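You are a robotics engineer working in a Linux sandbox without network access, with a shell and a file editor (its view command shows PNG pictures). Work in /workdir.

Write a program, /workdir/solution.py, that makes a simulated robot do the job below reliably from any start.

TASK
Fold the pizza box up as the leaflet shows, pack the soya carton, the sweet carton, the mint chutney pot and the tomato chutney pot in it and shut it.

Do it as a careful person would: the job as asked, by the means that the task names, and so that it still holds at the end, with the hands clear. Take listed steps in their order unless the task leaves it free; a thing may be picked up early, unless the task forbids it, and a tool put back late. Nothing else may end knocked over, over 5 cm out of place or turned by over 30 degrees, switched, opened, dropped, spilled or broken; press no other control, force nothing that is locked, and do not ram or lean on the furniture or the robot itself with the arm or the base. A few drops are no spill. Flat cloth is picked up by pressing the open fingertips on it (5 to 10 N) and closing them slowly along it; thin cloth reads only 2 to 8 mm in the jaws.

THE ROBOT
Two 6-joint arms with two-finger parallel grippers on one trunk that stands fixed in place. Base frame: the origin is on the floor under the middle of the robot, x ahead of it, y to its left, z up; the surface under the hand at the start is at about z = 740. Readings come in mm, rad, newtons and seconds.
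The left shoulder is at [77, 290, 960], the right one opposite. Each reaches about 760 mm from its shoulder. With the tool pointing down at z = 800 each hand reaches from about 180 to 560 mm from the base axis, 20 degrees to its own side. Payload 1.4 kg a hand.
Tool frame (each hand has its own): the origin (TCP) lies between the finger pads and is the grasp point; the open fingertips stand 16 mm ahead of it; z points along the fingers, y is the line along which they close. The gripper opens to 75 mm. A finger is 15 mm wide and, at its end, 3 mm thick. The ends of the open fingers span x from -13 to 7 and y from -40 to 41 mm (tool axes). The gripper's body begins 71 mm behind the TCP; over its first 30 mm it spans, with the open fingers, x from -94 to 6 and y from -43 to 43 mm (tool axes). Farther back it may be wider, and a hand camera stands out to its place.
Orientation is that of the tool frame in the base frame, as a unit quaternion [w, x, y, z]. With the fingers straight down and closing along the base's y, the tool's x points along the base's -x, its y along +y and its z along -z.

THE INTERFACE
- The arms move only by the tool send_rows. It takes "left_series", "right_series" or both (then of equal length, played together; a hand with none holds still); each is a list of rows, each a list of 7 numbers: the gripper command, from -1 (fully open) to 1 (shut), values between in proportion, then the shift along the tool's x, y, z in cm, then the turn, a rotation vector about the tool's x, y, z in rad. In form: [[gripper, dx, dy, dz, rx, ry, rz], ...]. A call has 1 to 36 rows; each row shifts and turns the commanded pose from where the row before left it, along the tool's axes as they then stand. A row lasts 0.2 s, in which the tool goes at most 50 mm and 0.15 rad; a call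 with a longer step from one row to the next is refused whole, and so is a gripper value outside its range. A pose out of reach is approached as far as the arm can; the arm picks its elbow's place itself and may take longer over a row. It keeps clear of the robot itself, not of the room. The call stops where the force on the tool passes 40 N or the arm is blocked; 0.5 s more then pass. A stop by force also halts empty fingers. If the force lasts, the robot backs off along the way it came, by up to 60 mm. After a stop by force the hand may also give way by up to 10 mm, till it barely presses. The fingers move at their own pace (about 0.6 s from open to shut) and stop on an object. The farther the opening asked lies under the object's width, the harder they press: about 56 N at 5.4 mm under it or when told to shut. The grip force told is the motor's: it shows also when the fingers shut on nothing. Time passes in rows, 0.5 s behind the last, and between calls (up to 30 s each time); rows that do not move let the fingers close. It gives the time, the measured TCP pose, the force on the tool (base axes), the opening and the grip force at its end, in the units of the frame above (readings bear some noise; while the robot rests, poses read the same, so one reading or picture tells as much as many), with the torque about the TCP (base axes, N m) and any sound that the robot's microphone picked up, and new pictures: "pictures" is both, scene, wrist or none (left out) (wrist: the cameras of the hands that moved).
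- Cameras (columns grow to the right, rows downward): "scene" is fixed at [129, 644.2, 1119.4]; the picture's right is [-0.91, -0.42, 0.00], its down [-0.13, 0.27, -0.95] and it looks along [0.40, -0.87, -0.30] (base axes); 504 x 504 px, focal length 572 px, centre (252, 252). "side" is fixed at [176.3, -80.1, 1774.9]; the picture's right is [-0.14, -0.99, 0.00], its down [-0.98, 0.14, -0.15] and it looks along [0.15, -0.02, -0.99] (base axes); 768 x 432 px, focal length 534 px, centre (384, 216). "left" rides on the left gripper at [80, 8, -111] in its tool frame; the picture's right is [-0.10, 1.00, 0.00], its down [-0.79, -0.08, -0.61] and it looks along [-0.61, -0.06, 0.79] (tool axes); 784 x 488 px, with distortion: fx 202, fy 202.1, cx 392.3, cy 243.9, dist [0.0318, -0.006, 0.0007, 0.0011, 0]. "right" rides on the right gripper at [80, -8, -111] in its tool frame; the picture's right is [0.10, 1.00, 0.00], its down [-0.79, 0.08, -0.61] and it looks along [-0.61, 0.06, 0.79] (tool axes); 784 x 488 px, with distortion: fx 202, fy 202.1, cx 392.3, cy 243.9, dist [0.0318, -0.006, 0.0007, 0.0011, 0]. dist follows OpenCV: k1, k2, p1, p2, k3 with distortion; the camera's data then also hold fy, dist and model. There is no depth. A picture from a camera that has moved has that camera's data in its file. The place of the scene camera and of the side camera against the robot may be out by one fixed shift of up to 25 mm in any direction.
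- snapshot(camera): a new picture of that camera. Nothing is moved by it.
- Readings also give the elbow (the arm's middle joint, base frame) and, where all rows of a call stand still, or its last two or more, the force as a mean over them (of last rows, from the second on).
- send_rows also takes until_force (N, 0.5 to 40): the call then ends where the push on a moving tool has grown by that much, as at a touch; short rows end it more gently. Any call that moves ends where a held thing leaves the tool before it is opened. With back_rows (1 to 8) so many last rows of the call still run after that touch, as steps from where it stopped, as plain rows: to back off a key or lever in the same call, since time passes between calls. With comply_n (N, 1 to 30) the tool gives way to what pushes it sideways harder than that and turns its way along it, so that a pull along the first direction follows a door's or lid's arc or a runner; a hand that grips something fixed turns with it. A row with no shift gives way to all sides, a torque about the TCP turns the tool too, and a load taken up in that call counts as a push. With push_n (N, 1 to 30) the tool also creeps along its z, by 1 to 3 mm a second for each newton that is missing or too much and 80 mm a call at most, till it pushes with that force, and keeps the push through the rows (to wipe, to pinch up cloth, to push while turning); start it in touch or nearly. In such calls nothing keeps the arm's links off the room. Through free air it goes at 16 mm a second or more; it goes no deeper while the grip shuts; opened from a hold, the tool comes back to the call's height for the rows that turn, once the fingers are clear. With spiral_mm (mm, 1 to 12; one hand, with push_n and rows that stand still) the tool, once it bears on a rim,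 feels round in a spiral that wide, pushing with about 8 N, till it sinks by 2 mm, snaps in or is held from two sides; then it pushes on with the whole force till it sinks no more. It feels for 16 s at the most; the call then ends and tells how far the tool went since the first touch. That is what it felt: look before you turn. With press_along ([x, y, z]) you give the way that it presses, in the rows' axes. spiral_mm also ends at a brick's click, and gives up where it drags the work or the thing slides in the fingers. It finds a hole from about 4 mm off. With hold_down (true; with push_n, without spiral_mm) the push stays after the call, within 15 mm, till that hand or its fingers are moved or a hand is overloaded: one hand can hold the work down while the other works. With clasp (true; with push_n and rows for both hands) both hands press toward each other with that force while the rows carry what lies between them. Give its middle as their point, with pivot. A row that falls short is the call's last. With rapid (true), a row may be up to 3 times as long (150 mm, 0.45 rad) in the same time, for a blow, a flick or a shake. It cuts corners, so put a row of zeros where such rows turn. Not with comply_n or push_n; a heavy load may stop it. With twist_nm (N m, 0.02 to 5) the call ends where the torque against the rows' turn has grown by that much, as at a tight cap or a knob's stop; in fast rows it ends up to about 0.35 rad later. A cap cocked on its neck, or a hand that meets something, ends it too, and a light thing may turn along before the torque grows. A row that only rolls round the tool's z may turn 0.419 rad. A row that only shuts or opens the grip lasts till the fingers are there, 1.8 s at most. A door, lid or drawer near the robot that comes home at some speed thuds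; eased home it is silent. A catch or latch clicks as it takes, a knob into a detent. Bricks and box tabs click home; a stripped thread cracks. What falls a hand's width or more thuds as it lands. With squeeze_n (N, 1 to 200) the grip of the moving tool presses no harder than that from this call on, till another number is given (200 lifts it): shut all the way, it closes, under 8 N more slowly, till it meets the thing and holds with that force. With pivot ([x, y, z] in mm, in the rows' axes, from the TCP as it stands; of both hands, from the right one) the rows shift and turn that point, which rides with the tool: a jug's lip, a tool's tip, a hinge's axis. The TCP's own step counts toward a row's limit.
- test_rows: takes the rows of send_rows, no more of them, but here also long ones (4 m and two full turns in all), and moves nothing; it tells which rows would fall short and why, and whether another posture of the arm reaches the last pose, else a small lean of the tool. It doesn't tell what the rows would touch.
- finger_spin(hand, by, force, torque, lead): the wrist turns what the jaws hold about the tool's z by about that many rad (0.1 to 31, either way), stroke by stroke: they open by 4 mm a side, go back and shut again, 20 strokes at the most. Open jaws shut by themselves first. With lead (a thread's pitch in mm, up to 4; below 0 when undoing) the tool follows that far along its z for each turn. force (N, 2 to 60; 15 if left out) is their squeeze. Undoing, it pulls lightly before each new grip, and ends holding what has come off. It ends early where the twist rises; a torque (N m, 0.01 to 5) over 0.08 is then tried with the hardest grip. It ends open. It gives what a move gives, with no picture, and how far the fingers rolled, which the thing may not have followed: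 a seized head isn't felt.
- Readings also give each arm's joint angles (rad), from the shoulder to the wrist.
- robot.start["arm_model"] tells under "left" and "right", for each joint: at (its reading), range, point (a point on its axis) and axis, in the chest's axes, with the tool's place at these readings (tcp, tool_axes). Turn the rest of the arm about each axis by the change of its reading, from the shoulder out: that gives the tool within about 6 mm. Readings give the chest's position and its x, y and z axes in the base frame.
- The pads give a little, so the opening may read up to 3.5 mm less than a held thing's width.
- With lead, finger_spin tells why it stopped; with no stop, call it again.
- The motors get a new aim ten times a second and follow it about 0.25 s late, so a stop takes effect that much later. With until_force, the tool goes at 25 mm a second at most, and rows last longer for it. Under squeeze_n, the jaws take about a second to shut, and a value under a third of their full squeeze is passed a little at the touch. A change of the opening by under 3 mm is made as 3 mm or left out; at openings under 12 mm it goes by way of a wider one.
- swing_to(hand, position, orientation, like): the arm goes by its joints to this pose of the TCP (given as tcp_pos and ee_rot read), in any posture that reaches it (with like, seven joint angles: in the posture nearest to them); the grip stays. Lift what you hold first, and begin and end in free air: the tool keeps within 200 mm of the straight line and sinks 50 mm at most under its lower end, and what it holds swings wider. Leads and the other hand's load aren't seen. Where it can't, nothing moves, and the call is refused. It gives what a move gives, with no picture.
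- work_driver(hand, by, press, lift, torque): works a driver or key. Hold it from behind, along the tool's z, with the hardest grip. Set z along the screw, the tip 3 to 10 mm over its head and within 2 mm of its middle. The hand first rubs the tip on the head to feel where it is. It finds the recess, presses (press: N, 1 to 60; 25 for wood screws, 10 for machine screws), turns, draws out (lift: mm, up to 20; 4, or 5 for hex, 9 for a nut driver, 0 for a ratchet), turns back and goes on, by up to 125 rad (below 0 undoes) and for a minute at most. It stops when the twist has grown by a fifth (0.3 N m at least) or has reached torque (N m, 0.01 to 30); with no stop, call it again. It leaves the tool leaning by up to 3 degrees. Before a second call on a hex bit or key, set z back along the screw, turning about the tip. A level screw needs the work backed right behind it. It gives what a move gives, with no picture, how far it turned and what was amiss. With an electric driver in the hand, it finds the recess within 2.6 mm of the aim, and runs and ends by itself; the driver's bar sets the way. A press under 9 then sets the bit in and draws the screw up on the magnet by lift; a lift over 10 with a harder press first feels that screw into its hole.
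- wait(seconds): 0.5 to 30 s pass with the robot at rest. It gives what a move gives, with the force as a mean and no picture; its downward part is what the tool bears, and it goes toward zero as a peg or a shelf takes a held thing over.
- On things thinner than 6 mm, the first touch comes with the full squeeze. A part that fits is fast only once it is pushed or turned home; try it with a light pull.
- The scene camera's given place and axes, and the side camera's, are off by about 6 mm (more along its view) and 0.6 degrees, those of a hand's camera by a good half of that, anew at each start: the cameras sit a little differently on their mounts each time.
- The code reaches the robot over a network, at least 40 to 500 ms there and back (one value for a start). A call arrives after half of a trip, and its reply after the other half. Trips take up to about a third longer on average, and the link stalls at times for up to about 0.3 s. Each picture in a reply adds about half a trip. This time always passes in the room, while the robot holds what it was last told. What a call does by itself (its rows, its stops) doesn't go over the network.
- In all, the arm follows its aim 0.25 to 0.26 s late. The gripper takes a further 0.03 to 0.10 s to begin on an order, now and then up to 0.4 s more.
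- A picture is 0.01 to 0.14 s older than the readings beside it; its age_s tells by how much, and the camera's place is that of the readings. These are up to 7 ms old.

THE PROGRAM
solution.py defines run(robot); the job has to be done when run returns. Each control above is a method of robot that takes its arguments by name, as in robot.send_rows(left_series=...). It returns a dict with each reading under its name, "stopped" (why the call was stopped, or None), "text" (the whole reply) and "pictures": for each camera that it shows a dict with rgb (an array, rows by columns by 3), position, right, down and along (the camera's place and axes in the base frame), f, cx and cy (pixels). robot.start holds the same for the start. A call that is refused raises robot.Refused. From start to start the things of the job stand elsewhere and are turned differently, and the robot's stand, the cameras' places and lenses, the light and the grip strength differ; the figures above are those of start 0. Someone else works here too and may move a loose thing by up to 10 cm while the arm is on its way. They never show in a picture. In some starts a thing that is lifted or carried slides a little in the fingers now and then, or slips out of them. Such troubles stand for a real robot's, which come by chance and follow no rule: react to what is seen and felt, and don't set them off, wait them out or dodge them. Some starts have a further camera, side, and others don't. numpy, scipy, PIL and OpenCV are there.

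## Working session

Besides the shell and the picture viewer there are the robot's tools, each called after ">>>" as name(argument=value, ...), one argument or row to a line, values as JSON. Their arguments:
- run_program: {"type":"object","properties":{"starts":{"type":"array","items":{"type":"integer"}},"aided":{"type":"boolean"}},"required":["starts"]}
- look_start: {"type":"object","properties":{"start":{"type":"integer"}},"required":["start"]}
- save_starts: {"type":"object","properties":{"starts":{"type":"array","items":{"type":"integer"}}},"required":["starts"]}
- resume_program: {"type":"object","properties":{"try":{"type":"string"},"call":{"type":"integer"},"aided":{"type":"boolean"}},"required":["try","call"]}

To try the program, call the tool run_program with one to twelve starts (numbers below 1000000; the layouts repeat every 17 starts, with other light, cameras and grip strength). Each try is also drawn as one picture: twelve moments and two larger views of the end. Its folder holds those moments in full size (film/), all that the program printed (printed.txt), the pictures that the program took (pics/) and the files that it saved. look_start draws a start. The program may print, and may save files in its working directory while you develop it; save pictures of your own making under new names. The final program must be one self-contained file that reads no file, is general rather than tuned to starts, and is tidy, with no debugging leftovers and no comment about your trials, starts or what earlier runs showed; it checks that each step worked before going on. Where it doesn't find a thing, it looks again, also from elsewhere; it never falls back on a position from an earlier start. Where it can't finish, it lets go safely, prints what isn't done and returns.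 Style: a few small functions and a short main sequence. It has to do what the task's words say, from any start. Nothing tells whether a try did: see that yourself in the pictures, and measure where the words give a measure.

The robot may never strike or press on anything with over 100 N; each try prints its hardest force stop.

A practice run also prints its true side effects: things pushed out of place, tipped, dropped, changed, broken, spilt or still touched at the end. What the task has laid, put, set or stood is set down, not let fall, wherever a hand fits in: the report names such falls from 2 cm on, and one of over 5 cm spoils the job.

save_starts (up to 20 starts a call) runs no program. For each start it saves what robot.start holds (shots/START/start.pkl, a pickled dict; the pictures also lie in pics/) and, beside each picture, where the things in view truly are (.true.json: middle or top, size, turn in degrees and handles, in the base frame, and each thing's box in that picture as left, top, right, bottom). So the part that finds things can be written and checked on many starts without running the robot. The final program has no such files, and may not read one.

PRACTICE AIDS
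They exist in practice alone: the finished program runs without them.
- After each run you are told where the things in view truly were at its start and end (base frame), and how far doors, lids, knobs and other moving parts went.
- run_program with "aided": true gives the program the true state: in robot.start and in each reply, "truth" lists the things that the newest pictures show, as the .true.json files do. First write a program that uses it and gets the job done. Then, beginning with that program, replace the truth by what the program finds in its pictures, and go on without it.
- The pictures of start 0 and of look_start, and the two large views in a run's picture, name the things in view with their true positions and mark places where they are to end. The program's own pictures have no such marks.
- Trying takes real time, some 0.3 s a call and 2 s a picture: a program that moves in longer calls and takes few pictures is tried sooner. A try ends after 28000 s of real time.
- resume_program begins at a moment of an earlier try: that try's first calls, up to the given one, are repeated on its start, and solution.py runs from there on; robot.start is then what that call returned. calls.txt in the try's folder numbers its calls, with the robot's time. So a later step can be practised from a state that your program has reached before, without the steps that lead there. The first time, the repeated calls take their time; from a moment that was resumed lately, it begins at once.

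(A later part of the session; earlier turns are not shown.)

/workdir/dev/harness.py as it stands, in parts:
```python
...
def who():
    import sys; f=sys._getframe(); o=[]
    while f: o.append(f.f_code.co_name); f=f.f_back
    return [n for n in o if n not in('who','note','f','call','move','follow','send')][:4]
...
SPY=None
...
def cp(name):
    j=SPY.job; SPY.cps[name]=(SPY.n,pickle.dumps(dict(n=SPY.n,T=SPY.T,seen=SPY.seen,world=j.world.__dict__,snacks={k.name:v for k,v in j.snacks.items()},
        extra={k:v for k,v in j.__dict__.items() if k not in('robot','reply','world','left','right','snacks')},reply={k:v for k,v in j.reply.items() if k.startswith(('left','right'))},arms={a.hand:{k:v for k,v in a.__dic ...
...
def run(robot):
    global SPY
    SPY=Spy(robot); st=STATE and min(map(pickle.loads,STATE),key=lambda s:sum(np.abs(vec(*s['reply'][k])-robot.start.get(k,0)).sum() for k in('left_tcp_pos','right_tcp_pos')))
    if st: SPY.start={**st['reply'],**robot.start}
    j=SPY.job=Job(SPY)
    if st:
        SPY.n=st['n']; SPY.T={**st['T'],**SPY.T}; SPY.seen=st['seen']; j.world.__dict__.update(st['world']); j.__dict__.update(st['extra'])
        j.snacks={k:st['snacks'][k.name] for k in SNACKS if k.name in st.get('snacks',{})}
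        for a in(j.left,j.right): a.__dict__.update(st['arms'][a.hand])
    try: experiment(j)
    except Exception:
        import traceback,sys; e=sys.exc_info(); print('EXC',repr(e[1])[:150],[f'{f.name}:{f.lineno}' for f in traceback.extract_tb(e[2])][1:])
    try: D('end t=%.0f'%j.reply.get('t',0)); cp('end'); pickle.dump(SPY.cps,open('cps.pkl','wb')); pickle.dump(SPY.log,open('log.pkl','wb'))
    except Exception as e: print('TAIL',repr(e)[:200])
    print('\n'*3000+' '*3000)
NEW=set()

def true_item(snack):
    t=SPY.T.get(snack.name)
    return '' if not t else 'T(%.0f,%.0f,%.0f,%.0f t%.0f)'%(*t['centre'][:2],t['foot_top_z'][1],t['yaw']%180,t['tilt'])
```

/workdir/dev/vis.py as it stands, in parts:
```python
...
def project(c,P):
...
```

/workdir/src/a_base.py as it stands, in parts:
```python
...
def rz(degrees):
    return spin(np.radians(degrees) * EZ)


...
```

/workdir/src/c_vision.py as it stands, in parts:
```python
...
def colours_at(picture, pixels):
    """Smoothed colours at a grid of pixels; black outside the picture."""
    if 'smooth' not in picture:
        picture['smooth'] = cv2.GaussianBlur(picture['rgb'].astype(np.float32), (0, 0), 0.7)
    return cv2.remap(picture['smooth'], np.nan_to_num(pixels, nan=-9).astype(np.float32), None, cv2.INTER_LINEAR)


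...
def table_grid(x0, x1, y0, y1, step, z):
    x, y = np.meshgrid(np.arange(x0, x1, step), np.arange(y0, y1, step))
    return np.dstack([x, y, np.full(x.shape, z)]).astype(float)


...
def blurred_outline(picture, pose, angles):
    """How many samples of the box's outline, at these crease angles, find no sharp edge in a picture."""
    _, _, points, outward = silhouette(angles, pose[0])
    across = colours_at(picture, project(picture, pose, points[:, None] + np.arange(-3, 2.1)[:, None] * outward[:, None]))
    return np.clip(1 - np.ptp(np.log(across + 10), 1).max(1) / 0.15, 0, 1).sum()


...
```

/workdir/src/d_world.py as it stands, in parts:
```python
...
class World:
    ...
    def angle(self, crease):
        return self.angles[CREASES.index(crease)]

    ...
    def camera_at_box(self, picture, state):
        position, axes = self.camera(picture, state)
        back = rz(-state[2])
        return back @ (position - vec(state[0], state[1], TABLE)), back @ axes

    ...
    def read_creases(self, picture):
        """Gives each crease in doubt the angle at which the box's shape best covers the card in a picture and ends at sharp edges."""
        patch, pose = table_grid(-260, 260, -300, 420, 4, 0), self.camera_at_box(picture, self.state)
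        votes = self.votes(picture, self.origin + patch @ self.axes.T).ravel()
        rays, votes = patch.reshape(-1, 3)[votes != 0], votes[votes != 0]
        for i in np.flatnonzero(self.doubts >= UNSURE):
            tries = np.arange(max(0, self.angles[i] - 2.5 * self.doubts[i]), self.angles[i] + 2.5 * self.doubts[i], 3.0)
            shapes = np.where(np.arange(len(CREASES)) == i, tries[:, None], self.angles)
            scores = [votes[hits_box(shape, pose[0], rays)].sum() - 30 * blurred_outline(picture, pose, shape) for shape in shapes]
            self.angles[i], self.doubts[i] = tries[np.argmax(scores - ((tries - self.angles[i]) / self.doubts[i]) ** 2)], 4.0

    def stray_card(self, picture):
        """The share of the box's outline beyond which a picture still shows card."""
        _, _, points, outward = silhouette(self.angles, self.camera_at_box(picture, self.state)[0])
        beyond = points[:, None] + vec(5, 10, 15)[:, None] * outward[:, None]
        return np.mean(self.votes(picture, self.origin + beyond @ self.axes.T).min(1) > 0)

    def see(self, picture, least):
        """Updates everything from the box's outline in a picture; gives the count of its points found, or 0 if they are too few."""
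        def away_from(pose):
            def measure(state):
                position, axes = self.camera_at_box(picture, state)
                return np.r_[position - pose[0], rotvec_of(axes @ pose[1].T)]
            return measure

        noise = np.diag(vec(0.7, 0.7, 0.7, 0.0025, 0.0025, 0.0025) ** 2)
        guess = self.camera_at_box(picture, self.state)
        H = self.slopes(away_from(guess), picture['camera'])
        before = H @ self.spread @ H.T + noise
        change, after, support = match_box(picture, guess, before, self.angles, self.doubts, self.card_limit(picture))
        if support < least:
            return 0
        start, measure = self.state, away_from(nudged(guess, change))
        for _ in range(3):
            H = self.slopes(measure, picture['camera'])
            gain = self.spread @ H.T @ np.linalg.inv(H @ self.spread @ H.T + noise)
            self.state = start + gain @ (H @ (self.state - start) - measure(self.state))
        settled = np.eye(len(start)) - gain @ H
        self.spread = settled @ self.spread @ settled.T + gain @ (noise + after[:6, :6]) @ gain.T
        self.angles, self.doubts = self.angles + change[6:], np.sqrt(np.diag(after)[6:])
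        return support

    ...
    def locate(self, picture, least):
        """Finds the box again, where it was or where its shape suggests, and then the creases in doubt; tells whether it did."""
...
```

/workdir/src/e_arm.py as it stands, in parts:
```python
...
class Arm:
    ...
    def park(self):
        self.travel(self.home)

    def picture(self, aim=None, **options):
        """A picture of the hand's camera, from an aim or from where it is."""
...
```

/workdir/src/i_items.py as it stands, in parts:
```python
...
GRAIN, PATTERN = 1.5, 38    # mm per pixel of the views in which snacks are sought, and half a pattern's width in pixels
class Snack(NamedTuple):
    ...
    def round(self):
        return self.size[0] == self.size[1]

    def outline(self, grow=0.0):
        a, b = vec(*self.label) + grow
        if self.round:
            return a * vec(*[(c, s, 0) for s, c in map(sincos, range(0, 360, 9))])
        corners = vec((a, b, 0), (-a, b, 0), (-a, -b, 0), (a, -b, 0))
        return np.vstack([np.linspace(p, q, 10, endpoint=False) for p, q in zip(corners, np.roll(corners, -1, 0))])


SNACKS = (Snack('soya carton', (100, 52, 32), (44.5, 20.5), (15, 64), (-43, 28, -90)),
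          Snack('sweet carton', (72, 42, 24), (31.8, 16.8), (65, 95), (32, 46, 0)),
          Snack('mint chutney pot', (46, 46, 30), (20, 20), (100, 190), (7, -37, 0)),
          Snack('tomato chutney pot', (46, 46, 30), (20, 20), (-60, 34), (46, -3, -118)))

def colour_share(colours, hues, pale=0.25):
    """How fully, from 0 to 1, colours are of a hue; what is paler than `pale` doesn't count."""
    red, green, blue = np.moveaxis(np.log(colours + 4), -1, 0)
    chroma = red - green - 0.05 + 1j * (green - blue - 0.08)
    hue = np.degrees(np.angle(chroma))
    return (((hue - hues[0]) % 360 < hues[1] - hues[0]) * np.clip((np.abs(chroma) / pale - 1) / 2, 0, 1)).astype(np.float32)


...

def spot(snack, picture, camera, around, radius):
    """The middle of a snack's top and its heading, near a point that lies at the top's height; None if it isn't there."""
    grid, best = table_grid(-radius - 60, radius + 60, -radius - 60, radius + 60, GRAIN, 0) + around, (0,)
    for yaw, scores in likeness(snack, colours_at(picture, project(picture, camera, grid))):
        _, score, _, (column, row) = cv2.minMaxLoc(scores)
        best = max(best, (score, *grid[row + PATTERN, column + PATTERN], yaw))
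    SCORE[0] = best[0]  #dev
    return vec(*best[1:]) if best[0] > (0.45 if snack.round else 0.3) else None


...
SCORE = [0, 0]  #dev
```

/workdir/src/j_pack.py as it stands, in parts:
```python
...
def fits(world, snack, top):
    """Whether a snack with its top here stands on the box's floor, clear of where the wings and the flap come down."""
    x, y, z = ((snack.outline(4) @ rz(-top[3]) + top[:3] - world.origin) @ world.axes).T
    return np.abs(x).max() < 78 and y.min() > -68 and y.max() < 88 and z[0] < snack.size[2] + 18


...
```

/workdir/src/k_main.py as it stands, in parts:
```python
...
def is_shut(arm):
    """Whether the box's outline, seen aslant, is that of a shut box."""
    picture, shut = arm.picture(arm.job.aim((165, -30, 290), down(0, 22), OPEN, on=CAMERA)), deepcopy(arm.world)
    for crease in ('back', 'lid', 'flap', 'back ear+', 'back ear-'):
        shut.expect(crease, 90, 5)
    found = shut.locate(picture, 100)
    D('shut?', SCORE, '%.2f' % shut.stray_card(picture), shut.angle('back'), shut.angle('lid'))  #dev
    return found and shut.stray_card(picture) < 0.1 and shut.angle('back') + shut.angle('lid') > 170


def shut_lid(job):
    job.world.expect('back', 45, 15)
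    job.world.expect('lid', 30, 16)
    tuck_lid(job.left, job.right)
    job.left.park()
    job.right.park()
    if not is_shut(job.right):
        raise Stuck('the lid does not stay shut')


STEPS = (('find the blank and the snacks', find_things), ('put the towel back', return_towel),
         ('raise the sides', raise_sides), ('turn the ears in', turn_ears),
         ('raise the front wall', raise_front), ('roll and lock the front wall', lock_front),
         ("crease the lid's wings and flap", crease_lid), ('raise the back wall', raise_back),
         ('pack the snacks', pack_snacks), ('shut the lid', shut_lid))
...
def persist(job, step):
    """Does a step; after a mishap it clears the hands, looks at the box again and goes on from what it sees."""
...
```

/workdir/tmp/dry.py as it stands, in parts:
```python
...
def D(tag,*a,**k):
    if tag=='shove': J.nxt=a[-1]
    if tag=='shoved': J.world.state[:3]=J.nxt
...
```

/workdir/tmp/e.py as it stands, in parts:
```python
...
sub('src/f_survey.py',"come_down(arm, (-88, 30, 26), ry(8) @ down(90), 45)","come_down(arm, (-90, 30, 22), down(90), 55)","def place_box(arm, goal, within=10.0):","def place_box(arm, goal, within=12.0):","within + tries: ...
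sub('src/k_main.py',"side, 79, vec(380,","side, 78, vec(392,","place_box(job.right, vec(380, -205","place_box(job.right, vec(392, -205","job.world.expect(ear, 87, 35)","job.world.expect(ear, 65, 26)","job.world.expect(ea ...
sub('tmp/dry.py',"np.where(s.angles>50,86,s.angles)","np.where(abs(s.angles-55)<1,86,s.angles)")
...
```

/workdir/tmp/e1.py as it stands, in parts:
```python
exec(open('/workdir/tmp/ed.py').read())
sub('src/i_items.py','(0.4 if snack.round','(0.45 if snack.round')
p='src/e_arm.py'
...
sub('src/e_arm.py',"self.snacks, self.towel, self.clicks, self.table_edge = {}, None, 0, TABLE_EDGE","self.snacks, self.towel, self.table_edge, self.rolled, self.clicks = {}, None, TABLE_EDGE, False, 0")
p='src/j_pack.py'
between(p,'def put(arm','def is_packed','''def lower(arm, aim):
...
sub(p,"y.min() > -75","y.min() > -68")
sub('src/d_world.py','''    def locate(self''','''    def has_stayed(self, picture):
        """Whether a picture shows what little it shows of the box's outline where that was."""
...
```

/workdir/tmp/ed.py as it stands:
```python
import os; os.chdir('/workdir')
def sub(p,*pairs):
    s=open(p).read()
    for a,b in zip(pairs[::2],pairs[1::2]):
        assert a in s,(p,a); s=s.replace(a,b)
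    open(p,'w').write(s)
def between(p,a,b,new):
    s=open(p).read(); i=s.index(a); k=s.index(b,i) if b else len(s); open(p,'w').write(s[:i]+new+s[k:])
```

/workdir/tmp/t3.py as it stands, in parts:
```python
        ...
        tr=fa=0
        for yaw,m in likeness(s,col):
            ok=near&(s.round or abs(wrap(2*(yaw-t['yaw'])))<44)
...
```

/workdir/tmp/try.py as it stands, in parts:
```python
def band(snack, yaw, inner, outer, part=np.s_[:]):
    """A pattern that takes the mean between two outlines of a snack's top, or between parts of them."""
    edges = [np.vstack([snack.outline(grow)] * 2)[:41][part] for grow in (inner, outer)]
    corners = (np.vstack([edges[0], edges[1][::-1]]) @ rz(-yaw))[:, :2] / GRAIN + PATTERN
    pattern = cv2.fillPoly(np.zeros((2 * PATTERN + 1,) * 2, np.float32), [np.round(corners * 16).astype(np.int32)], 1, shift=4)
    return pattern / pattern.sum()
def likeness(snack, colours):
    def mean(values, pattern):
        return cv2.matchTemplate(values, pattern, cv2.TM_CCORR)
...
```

```bash
cd /workdir; rm tmp/try.py; python3 tmp/t3.py 2 3 | cut -c1-200; python3 - <<'E'
import sys; sys.path.insert(0,'tmp')
from ed import *
between('src/i_items.py','def band','def spot','''def band(snack, yaw, inner, outer, part=range(40)):
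    """A pattern that takes the mean between two outlines of a snack's top, along some or all of their points."""
    edges = [snack.outline(grow).take(part, 0, mode='wrap') for grow in (outer, inner)]
    pattern = np.zeros((2 * PATTERN + 1,) * 2, np.float32)
    for value, edge in zip((1, 0), edges if len(part) == 40 else [np.vstack([edges[0], edges[1][::-1]])]):
        cv2.fillPoly(pattern, [np.round(((edge @ rz(-yaw))[:, :2] / GRAIN + PATTERN) * 16).astype(np.int32)], value, shift=4)
    return pattern / pattern.sum()


def mean_over(values, pattern):
    return cv2.matchTemplate(values, pattern, cv2.TM_CCORR)


def pot_likeness(snack, colours):
    """How much each place of a view from above looks like a pot; its lid may glare, so that the thin white rim counts most."""
    ridge = cv2.morphologyEx(np.log(colours.min(2) + 10), cv2.MORPH_TOPHAT, cv2.getStructuringElement(cv2.MORPH_ELLIPSE, (7, 7)))
    rim = mean_over(np.clip(ridge / 0.2, 0, 1), band(snack, 0, 0, 2.5) - band(snack, 0, -5, -2.5))
    yield 0, rim * np.clip(1.5 * mean_over(colour_share(colours, snack.hues, 0.08), band(snack, 0, -20, -1)), 0, 1)


def carton_likeness(snack, colours):
    """For each heading, how much each place of a view from above looks like a carton; the label's two faintest edges count."""
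    light, share, pale = np.log(colours.min(2) + 10), colour_share(colours, snack.hues, 0.15), 1 - colour_share(colours, (0, 360), 0.3)
    for yaw in range(0, 180, 6):
        edges = np.sort([mean_over(light, band(snack, yaw, -4, -1.5, side) - band(snack, yaw, 1.5, 3.5, side))
                         for side in (range(first, first + 11) for first in range(0, 40, 10))], 0)
        yield yaw, (np.tanh(edges[:2] / 0.4).mean(0) * np.tanh(2 * mean_over(share, band(snack, yaw, -0.3, 3)))
                    * mean_over(pale, band(snack, yaw, -13, -3)))


''')
sub('src/i_items.py',"in likeness(snack, colours_at(picture, project(picture, camera, grid))):","in likeness(snack, colours_at(picture, project(picture, camera, grid))):",
"    grid, best = table_grid(-radius - 60","    likeness = pot_likeness if snack.round else carton_likeness\n    grid, best = table_grid(-radius - 60",
"(0.45 if snack.round else 0.3)","0.46")
sub('tmp/t3.py','in likeness(s,col)','in (pot_likeness if s.round else carton_likeness)(s,col)')
sub('dev/harness.py','NEW=set()','''NEW=set()
_spot=spot; SNK=[]
def spot(snack,p,cam,*a):
    if 'kept' not in p and all(s.name in SPY.T for s in SNACKS):
        p['kept']=1; SNK.append(dict(fn=who()[2][:6],n=SPY.n,pic={**{k:v for k,v in p.items() if k not in('rgb','smooth')},'jpg':cv2.imencode('.webp',p['rgb'],[cv2.IMWRITE_WEBP_QUALITY,101])[1]},cam=cam,T=[SPY.T[s.name] for s in SNACKS]))
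    return _spot(snack,p,cam,*a)''',"pickle.dump(SPY.log,open('log.pkl','wb'))","pickle.dump(SPY.log,open('log.pkl','wb')); pickle.dump(SNK,open('snk.pkl','wb'))")
E
python3 tmp/t3.py 0 1 2 3 | cut -c1-200; python3 -c "
import cv2,numpy as np; print(cv2.imencode('.webp',np.zeros((9,9,3),np.uint8),[cv2.IMWRITE_WEBP_QUALITY,101])[0])"; S=start32 X=zzzz W=90 ./sm 96 | cut -c1-1500;  S=start32 W=70 ./sm 96 7 8 | cut -c1-3500
```

```text
mint chutney pot 37
 weakest true 0.13/0.04(0:3:0 start 485) 0.16/0.11(97:24:9 near 294) 0.39/0.02(0:21:0 start 388) 0.40/0.03(97:17:9 near 297) 0.50/0.01(0:4:0 start 368) 0.56/0.00(0:15:0 start 307) 0.59/0.00(0:36:0 sta
 strongest false 0.16/0.11(97:24:9 near 294) 0.13/0.04(0:3:0 start 485) 0.40/0.03(97:17:9 near 297) 0.39/0.02(0:21:0 start 388) 0.63/0.01(97:24:8 near 238)
 true pct [46.  63.3 74.7 85.6] wrong 0
tomato chutney pot 31
 weakest true 0.42/0.22(0:21:0 start 373) 0.44/0.06(97:24:3 search 341) 0.48/0.06(0:34:0 start 377) 0.48/0.29(0:17:0 start 345) 0.49/0.09(0:36:0 start 364) 0.53/0.17(0:4:0 start 357) 0.53/0.14(0:20:0 
 strongest false 0.48/0.29(0:17:0 start 345) 0.61/0.24(97:17:3 search 310) 0.88/0.24(97:17:9 near 241) 0.42/0.22(0:21:0 start 373) 0.64/0.20(0:0:0 start 373)
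 true pct [48.4 56.7 69.7 75.8] wrong 0
soya carton 20
 weakest true 0.58/0.34(97:17:9 near 195) 0.58/0.25(0:4:0 start 359) 0.63/0.24(0:21:0 start 372) 0.77/0.40(97:24:4 search 275) 0.81/0.32(97:24:8 near 177) 0.81/0.38(97:24:9 near 191) 0.81/0.22(97:24:3
 strongest false 0.77/0.40(97:24:4 search 275) 0.81/0.38(97:24:9 near 191) 0.93/0.35(97:17:4 search 249) 0.58/0.34(97:17:9 near 195) 0.85/0.32(97:17:8 near 176)
 true pct [62.3 80.6 89.  94.1] wrong 0
sweet carton 14
 weakest true 0.23/0.07(0:4:0 start 387) 0.34/0.14(97:24:5 search 398) 0.39/0.14(0:21:0 start 396) 0.62/0.20(97:17:8 near 196) 0.64/0.15(97:24:8 near 197) 0.74/0.18(97:17:3 search 385) 0.77/0.25(97:24
 strongest false 0.77/0.25(97:24:7 search 373) 0.62/0.20(97:17:8 near 196) 0.74/0.18(97:17:3 search 385) 0.83/0.17(97:17:7 search 323) 0.87/0.16(97:24:4 search 315)
 true pct [35.6 62.3 79.6 88.1] wrong 0
mint chutney pot 37
 weakest true 0.12/0.04(0:3:0 start 485) 0.16/0.11(97:24:9 near 294) 0.39/0.02(0:21:0 start 388) 0.40/0.03(97:17:9 near 297) 0.50/0.01(0:4:0 start 368) 0.56/0.00(0:15:0 start 307) 0.59/0.00(0:36:0 sta
 strongest false 0.16/0.11(97:24:9 near 294) 0.12/0.04(0:3:0 start 485) 0.40/0.03(97:17:9 near 297) 0.39/0.02(0:21:0 start 388) 0.63/0.01(97:24:8 near 238)
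 true pct [46.  63.3 74.7 85.6] wrong 0
tomato chutney pot 31
 weakest true 0.42/0.22(0:21:0 start 373) 0.44/0.06(97:24:3 search 341) 0.48/0.06(0:34:0 start 377) 0.48/0.29(0:17:0 start 345) 0.49/0.09(0:36:0 start 364) 0.53/0.17(0:4:0 start 357) 0.53/0.14(0:20:0 
 strongest false 0.48/0.29(0:17:0 start 345) 0.61/0.24(97:17:3 search 310) 0.88/0.24(97:17:9 near 241) 0.42/0.22(0:21:0 start 373) 0.64/0.20(0:0:0 start 373)
 true pct [48.4 56.7 69.7 75.8] wrong 0
True

096_start32
12 survey 6 [452 -80 191] @478,-81,192|13 towel [679 -252 760] 2429 [698.0, -264.0, 763]|13 shove [-90 -151] -95 125 [434 -202 189]| ## stopped 20 row 3 (right hand): the force on the tool passed its limit at 40 N (the rea|20 MISHAP stopped in row 3 (right hand): the force on the tool passed its limit at 40 N (t|36 survey 6 [452 -80 191]|36 shove [-90 -151] -95 125 [434 -202 189]|41 shoved [2 -1 2] @467,-204,191|44 L|44 shove [-106 153] 173 65 [388 -184 186]|47 shoved [1 -1 0] w-=2 @421,-195,190|50 L w-=1 @415,-195,189|56 survey 6 [389 -194 189]|66 survey 9 [417 -188 189]|66 joined [392 -205 187]|68 ==0 t219|69 towel [637 -314 760] 2638 [667.0, -297.0, 758]|78 towel grip 4 25|80 towel there 4|85 towel [661 -264 760] 2557 [691.0, -248.0, 756]|86 ==1 t264|87 L|104 edge 27 58 8 s-=40|121 peak 81/0 90/2 98/3 106/3 115/3 125/3 135/2 136/3 137/3 137/3 138/4 138/4 139/4 12 s-=|125 L s-:83 s-=82 fe-=-1 be-=-1|142 edge 27 48 8 s+=34|156 peak 60/-5 62/-5 74/-3 95/1 119/0 139/-2 142/-2 143/-2 145/-3 9 s+=140 fe+=-11 be+=-11|160 L s+:80 s+=79 fe+=-1 be+=-1|161 ==2 t420|173 L @393,-159,190|195 ear [3 1 1] s-=87 be-=163 @390,-159,190|213 ear [-4 0 0] s+=87 be+=158 s-=82 be-=89|220 L be+:82 be-:86 s+=79 be+=86|235 ear [3 -0 0] s-=88 fe-=164|251 ear [-5 1 -0] s+=86 fe+=156 s-=82 fe-=88|258 L fe+:85 fe-:90 s+=79 fe+=85|258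 ==3 t642|267 L @404,-166,186|279 under [59 -184 0] [86 52 28] s+=80 back=1 box(402,-167,15,186,4)|281 down [59 -184 -0] [86 49 9] s+=87 front=9 back=0 top=4 inner=4 @400,-1

096_start32
495 ==7 t1124|496 L|496 measure soya None 0.12 T(466,235,780,94 t0)|497 measure soya [459 217 775 91] 0.48 T(466,235,780,94 t0)|503 grasp 51 12|505 measure soya None 0.29 T(428,-114,840,95 t1) back=24|505 over slid [0 0 0] 51|524 down [3 0 1]|527 L|527 measure soya [417 -129 770 93] 0.80 T(434,-113,775,96 t0)|527 measure sweet None 0.00 T(545,240,772,94 t0)|528 measure sweet [538 219 766 91] 0.46 T(545,240,772,94 t0)|536 grasp 41 13|538 measure sweet [342 -149 831 3] 0.38 T(355,-140,835,5 t1)|538 over slid [3 0 -2] 41|551 down [-1 -0 0]|554 L|554 measure soya [416 -130 771 93] 0.80 T(434,-113,775,96 t0)|554 measure sweet [329 -157 763 3] 0.73 T(350,-144,767,5 t0)|554 measure mint None -0.00 T(314,224,778,94 t0)|555 measure mint [308 213 772 1] 0.80 T(314,224,778,94 t0)|559 grasp 43 9|561 measure mint [354 -65 839 1] 0.67 T(370,-56,840,7 t1)|561 over slid [-4 -0 1] 43|571 down [1 -1 0]|574 L|574 measure soya [415 -129 771 93] 0.78 T(434,-113,775,96 t0)|574 measure sweet [329 -157 763 3] 0.73 T(350,-144,767,5 t0)|575 measure sweet [341 -152 762 3] 0.67 T(350,-144,767,5 t0)|584 grasp 41 12 be+=82| ## stopped 585 row 4 (left hand): the held thing left the tool; the c|585 MISHAP stopped in row 4 (left hand): the held thing left the tool;|590 L|592 L|592 measure soya [418 -129 770 93] 0.79 T(434,-114,775,96 t0)|592 measure sweet [330 -151 762 3] 0.73 T(348,-138,767,5 t0)|593 measure sweet [340 -147 760 3] 0.68 T(348,-138,767,5 t0)|601 grasp 41 13| ## stopped 602 row 4 (left hand): the held thing left the tool; the c|602 MISHAP stopped in row 4 (left hand): the held thing left the tool;|607 L|609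 L|609 measure soya [417 -129 770 94] 0.76 T(434,-114,775,96 t0)|609 measure sweet [327 -148 762 1] 0.67 T(346,-136,767,4 t0)|610 measure sweet [336 -145 760 2] 0.58 T(346,-136,767,4 t0)|617 grasp 41 9|619 measure sweet [332 -155 832 3] 0.42 T(350,-145,834,6 t1)|619 over slid [-7 -0 -2] 41|634 down [-0 0 0]|637 L|637 measure soya [416 -130 770 93] 0.82 T(434,-114,775,96 t0)|637 measure sweet [337 -151 763 4] 0.78 T(357,-138,767,6 t0)|637 measure mint [360 -73 767 0] 0.81 T(376,-60,773,7 t0)|637 measure tomat None 0.01 T(389,229,778,94 t0)|638 measure tomat [383 217 773 1] 0.79 T(389,229,778,94 t0)|646 grasp 43 9|648 measure tomat None 0.22 T(338,-93,834,40 t1)|648 over slid [0 0 0] 43|652 down [-0 -0 0]|655 L @387,-94,186|655 measure soya [415 -129 771 93] 0.82 T(433,-114,775,96 t0)|655 measure sweet [336 -152 762 4] 0.58 T(356,-138,767,6 t0)|655 measure mint [359 -72 767 3] 0.74 T(375,-59,773,7 t0)|655 measure tomat [320 -107 767 3] 0.83 T(338,-95,773,39 t0)|655 ==8 t1435|
```

View /workdir/runs/096_start30/film.png

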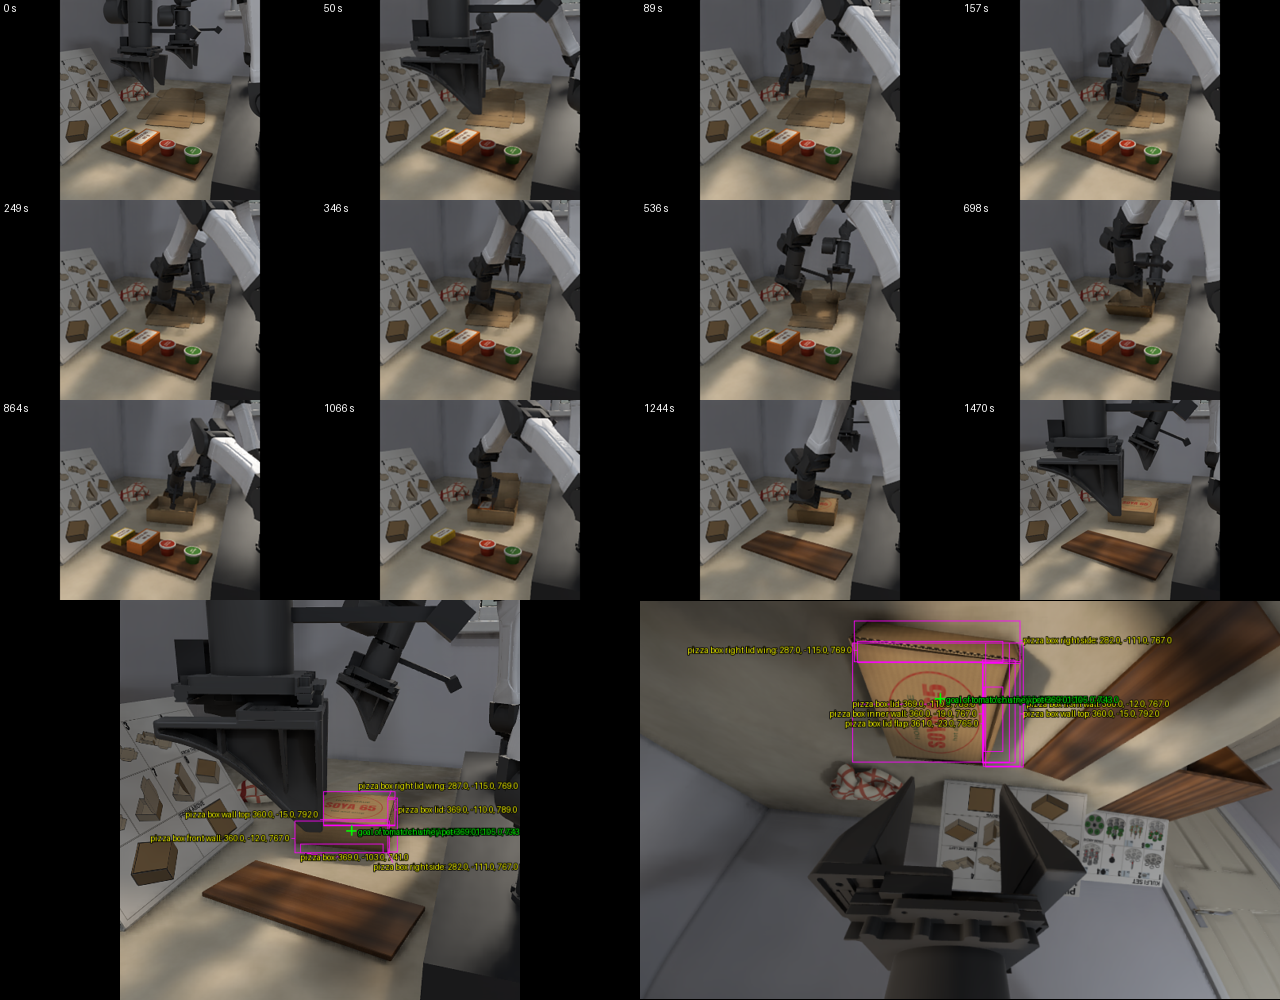

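```bash
cd /workdir; grep -E 'look|blind|survey|edge' runs/096_start30/printed.txt | sed -E 's/\.[0-9]//g; s/ +/ /g' | cut -c1-75 | head -36 | tr '\n' '|'; echo; for d in runs/096_*; do echo -n "${d#runs/096_start}:"; grep -E ' (edge|blind)' $d/printed.txt | awk '{printf " %s",($2=="blind"?"B":$3)}'; echo -n " minsup "; grep -oE 'look [0-9]+/[0-9]+' $d/printed.txt | awk -F'[ /]' '{print ($2>$3?$2:$3)}' | sort -n | head -3 | tr '\n' ' '; echo; done
```

```text
13 survey 6 [ 383 -186 186] box(392,-180,0,188,0)|20 survey 6 [ 384. -187 186] |30 survey 8 [ 409 -154 190] |38 look 177/177 [ 379 -182 186] |61 edge 27 57 7 side-=39|82 blind fe-=-1 side-=80 be-=-1|83 look 107/107 [ 379 -184 186] side-:80 |98 edge 18 43 0 |106 edge 1 43 0 side+=1|111 look 105/0 [ 384 -183 186] side+:1 |127 edge 27 43 0 side+=8|142 look 74/0 [ 384 -184 187] side+:59 |169 look 75/0 [ 384 -183 187] side+:84 fe+=-5 side+=82 be+=-5|178 look 188/188 [ 372 -172 186] box(385,-171,1,188,0)|219 look 115/114 [ 370 -169 186] back ear+:79 back ear-:86 side+=83 be+=80|260 blind fe+=77 side+=83|261 look 184/184 [ 365. -173 186] front ear+:66 front ear-:96 |268 look 199/199 [ 382 -181 184] box(395,-179,1,185,0)|301 look 166/0 [ 376 -183 183] front:38 top:5 inner:5 fe+=79 side+=83 front|308 look 203/205 [ 384 -180 184] box(396,-179,1,186,0)|356 look 213/213 [ 364 -108 184] front:90 top:87 inner:90 side+:89 front ea|372 edge 27 57 9 w-=47 near15|389 look 112/112 [ 366. -104 184] wing-:90 w-=89|403 edge 18 34 0 w+=7|413 edge 27 49 8 w+=50 near10|429 look 116/119 [ 363 -106 185] wing+:90 w+=88|449 edge 27 56 8 flap=44|465 look 138/136 [ 361 -107 185] flap:79 flap=77|495 look 150/0 [ 357 -108 184] back:24 lid:-3 wing+:89 wing-:86 lid=0|496 look 278/282 [ 358 -108 184] |515 look 273/93 [ 357 -108 185] |534 look 283/113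 [ 358 -109 184] |549 look 283/116 [ 358 -108 184] |568 look 284/120 [ 356 -109 184] box(369,-105,0,186,0)|591 look 150/0 [ 357 -106 184] back:74 lid:61 flap:78 back ear+:68 back ear|617 look 147/58 [ 359 -106 184] back:88 lid:47 flap:77 back ear+:68 back ea|
17: minsup 
19: 27 1 27 27 18 27 27 minsup 86 91 96 
23: 27 27 18 27 18 27 27 minsup 79 95 96 
24: minsup 
27: 18 27 1 27 27 27 27 minsup 77 93 95 
28: 27 27 27 27 27 minsup 84 97 98 
29: 1 27 27 27 27 27 minsup 74 74 95 
30: 27 B 18 1 27 B 27 18 27 27 minsup 74 75 105 
32: 27 27 27 27 27 minsup 86 97 98 
33: 27 27 27 27 27 minsup 82 97 97 
```

```bash
cd /workdir; python3 - <<'E'
import sys; sys.path.insert(0,'tmp')
from ed import *
between('src/d_world.py','    def stray_card','    def see(','')
sub('src/c_vision.py','''"""How many samples of the box's outline, at these crease angles, find no sharp edge in a picture."""''','''"""For each sample of the box's outline at these crease angles: 0 where a picture has a sharp edge, up to 1 where it has none."""''',
"/ 0.15, 0, 1).sum()","/ 0.15, 0, 1)")
sub('src/d_world.py',"30 * blurred_outline(picture, pose, shape) for","30 * blurred_outline(picture, pose, shape).sum() for")
between('src/k_main.py','    found = shut.locate','def shut_lid','''    found = shut.locate(picture, 100)
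    blurred = blurred_outline(picture, shut.camera_at_box(picture, shut.state), shut.angles).mean()
    D('shut?', SCORE, '%.3f' % blurred, shut.angle('back'), shut.angle('lid'))  #dev
    return found and blurred < 0.1 and shut.angle('back') + shut.angle('lid') > 170


''')
sub('src/i_items.py','(-43, 28, -90)','(-45, 28, -90)','(32, 46, 0)','(27, 46, 0)','(46, -3, -118)','(45, -3, -118)','(7, -37, 0)','(5, -37, 0)')
sub('src/j_pack.py','np.abs(x).max() < 78','np.abs(x).max() < 80')
E
sed -i '/stray_card/d' tmp/dry_more.py; echo 'blurred_outline=lambda *a:np.zeros(1)' >> tmp/dry_more.py
cat > dev/all.py <<'E'
LAST=99
def experiment(j):
    for i,(what,step) in enumerate(STEPS):
        if i<getattr(j,'done',0) or i>LAST: continue
        if i==9: j.left.park(); is_shut(j.right); j.right.park()
        persist(j,step); j.done=i+1; D('=== %d'%i,what,'t=%.0f'%j.reply['t']); cp('s%d'%i)
E
cat dev/x1.py; python3 tmp/dry.py 3 | head -1; ./mk all; grep -o 'slid.*\]' runs/096_*/printed.txt | cut -d: -f2 | tr -d '\n' | sed 's/slid//g; s/ \+/ /g; s/\.[0-9]//g'
```

```text
def experiment(j):
    W=j.world; arm=j.right; found=find_towel(j.right, beside_blank(j.world))
    RL=down(-60, 42, -60); pin(j.left, -30, 20, RL, press=30)
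    g=(found-W.origin)@W.axes+vec(-10,15,-6); way=rz(heading(g-vec(-30,20,0)))@EX
    R=down(45,42,60)
    come_down(arm,g,R,OPEN,100); D('grip',arm.work_jaws(0,200)); F=0; far=0
    for i in range(24):
        a=j.aim(g+(far+20)*way+6*EZ,R,force=F*way)
        if arm.margin(a)<0.02 or far>190 or F>28: break
        j.left.move(j.aim((-30,20,2.5),RL,force=-30*EZ-0.35*F*way)); arm.follow(a,step=8)
        before,far=far,(arm.point()-g)@way
        D('pull',F,far,vec(*j.reply['right_force']),arm.width)
        F=F+4 if far<before+10 else F
    SPY.snapshot(camera='left'); SPY.snapshot(camera='right')
12 29 | 27 64 | 81 169 | 146 325 | 177 383 | 214 447 | 295 603 | 316 649 | 369 744 | 387 784 | 3
 [0. 0. 0.] [ 0 0. -1] [-0 -0. -2. ] [0. 0. 0.] [ 0 -2 -0] [2 0 1] [-1 -0 -0] [-0 -1 -2] [ 0 -3 -2] [ 0 0 -1] [ 2. 0 -2. ] [0. 0. 0.] [-0. -0 -2] [ 0 0. -0] [-2 -0 1] [0. 0. 0.] [ 0 -3 -0] [-0 -0. -0] [-0 -0 2. ] [0. 0. 0.] [ 0 -1 -0] [1 0 0] [ 2. 0 -1] [-0 -2 -2. ] [0. 0. 0.] [ 3 0 -2. ] [-4 -0 1. ] [-7 -0 -2] [0. 0. 0.] [ 0 -3 -0] [ 0 0. -1] [ 4. 0 -5. ] [0. 0. 0.]Exception ignored on flushing sys.stdout:
BrokenPipeError: [Errno 32] Broken pipe
```

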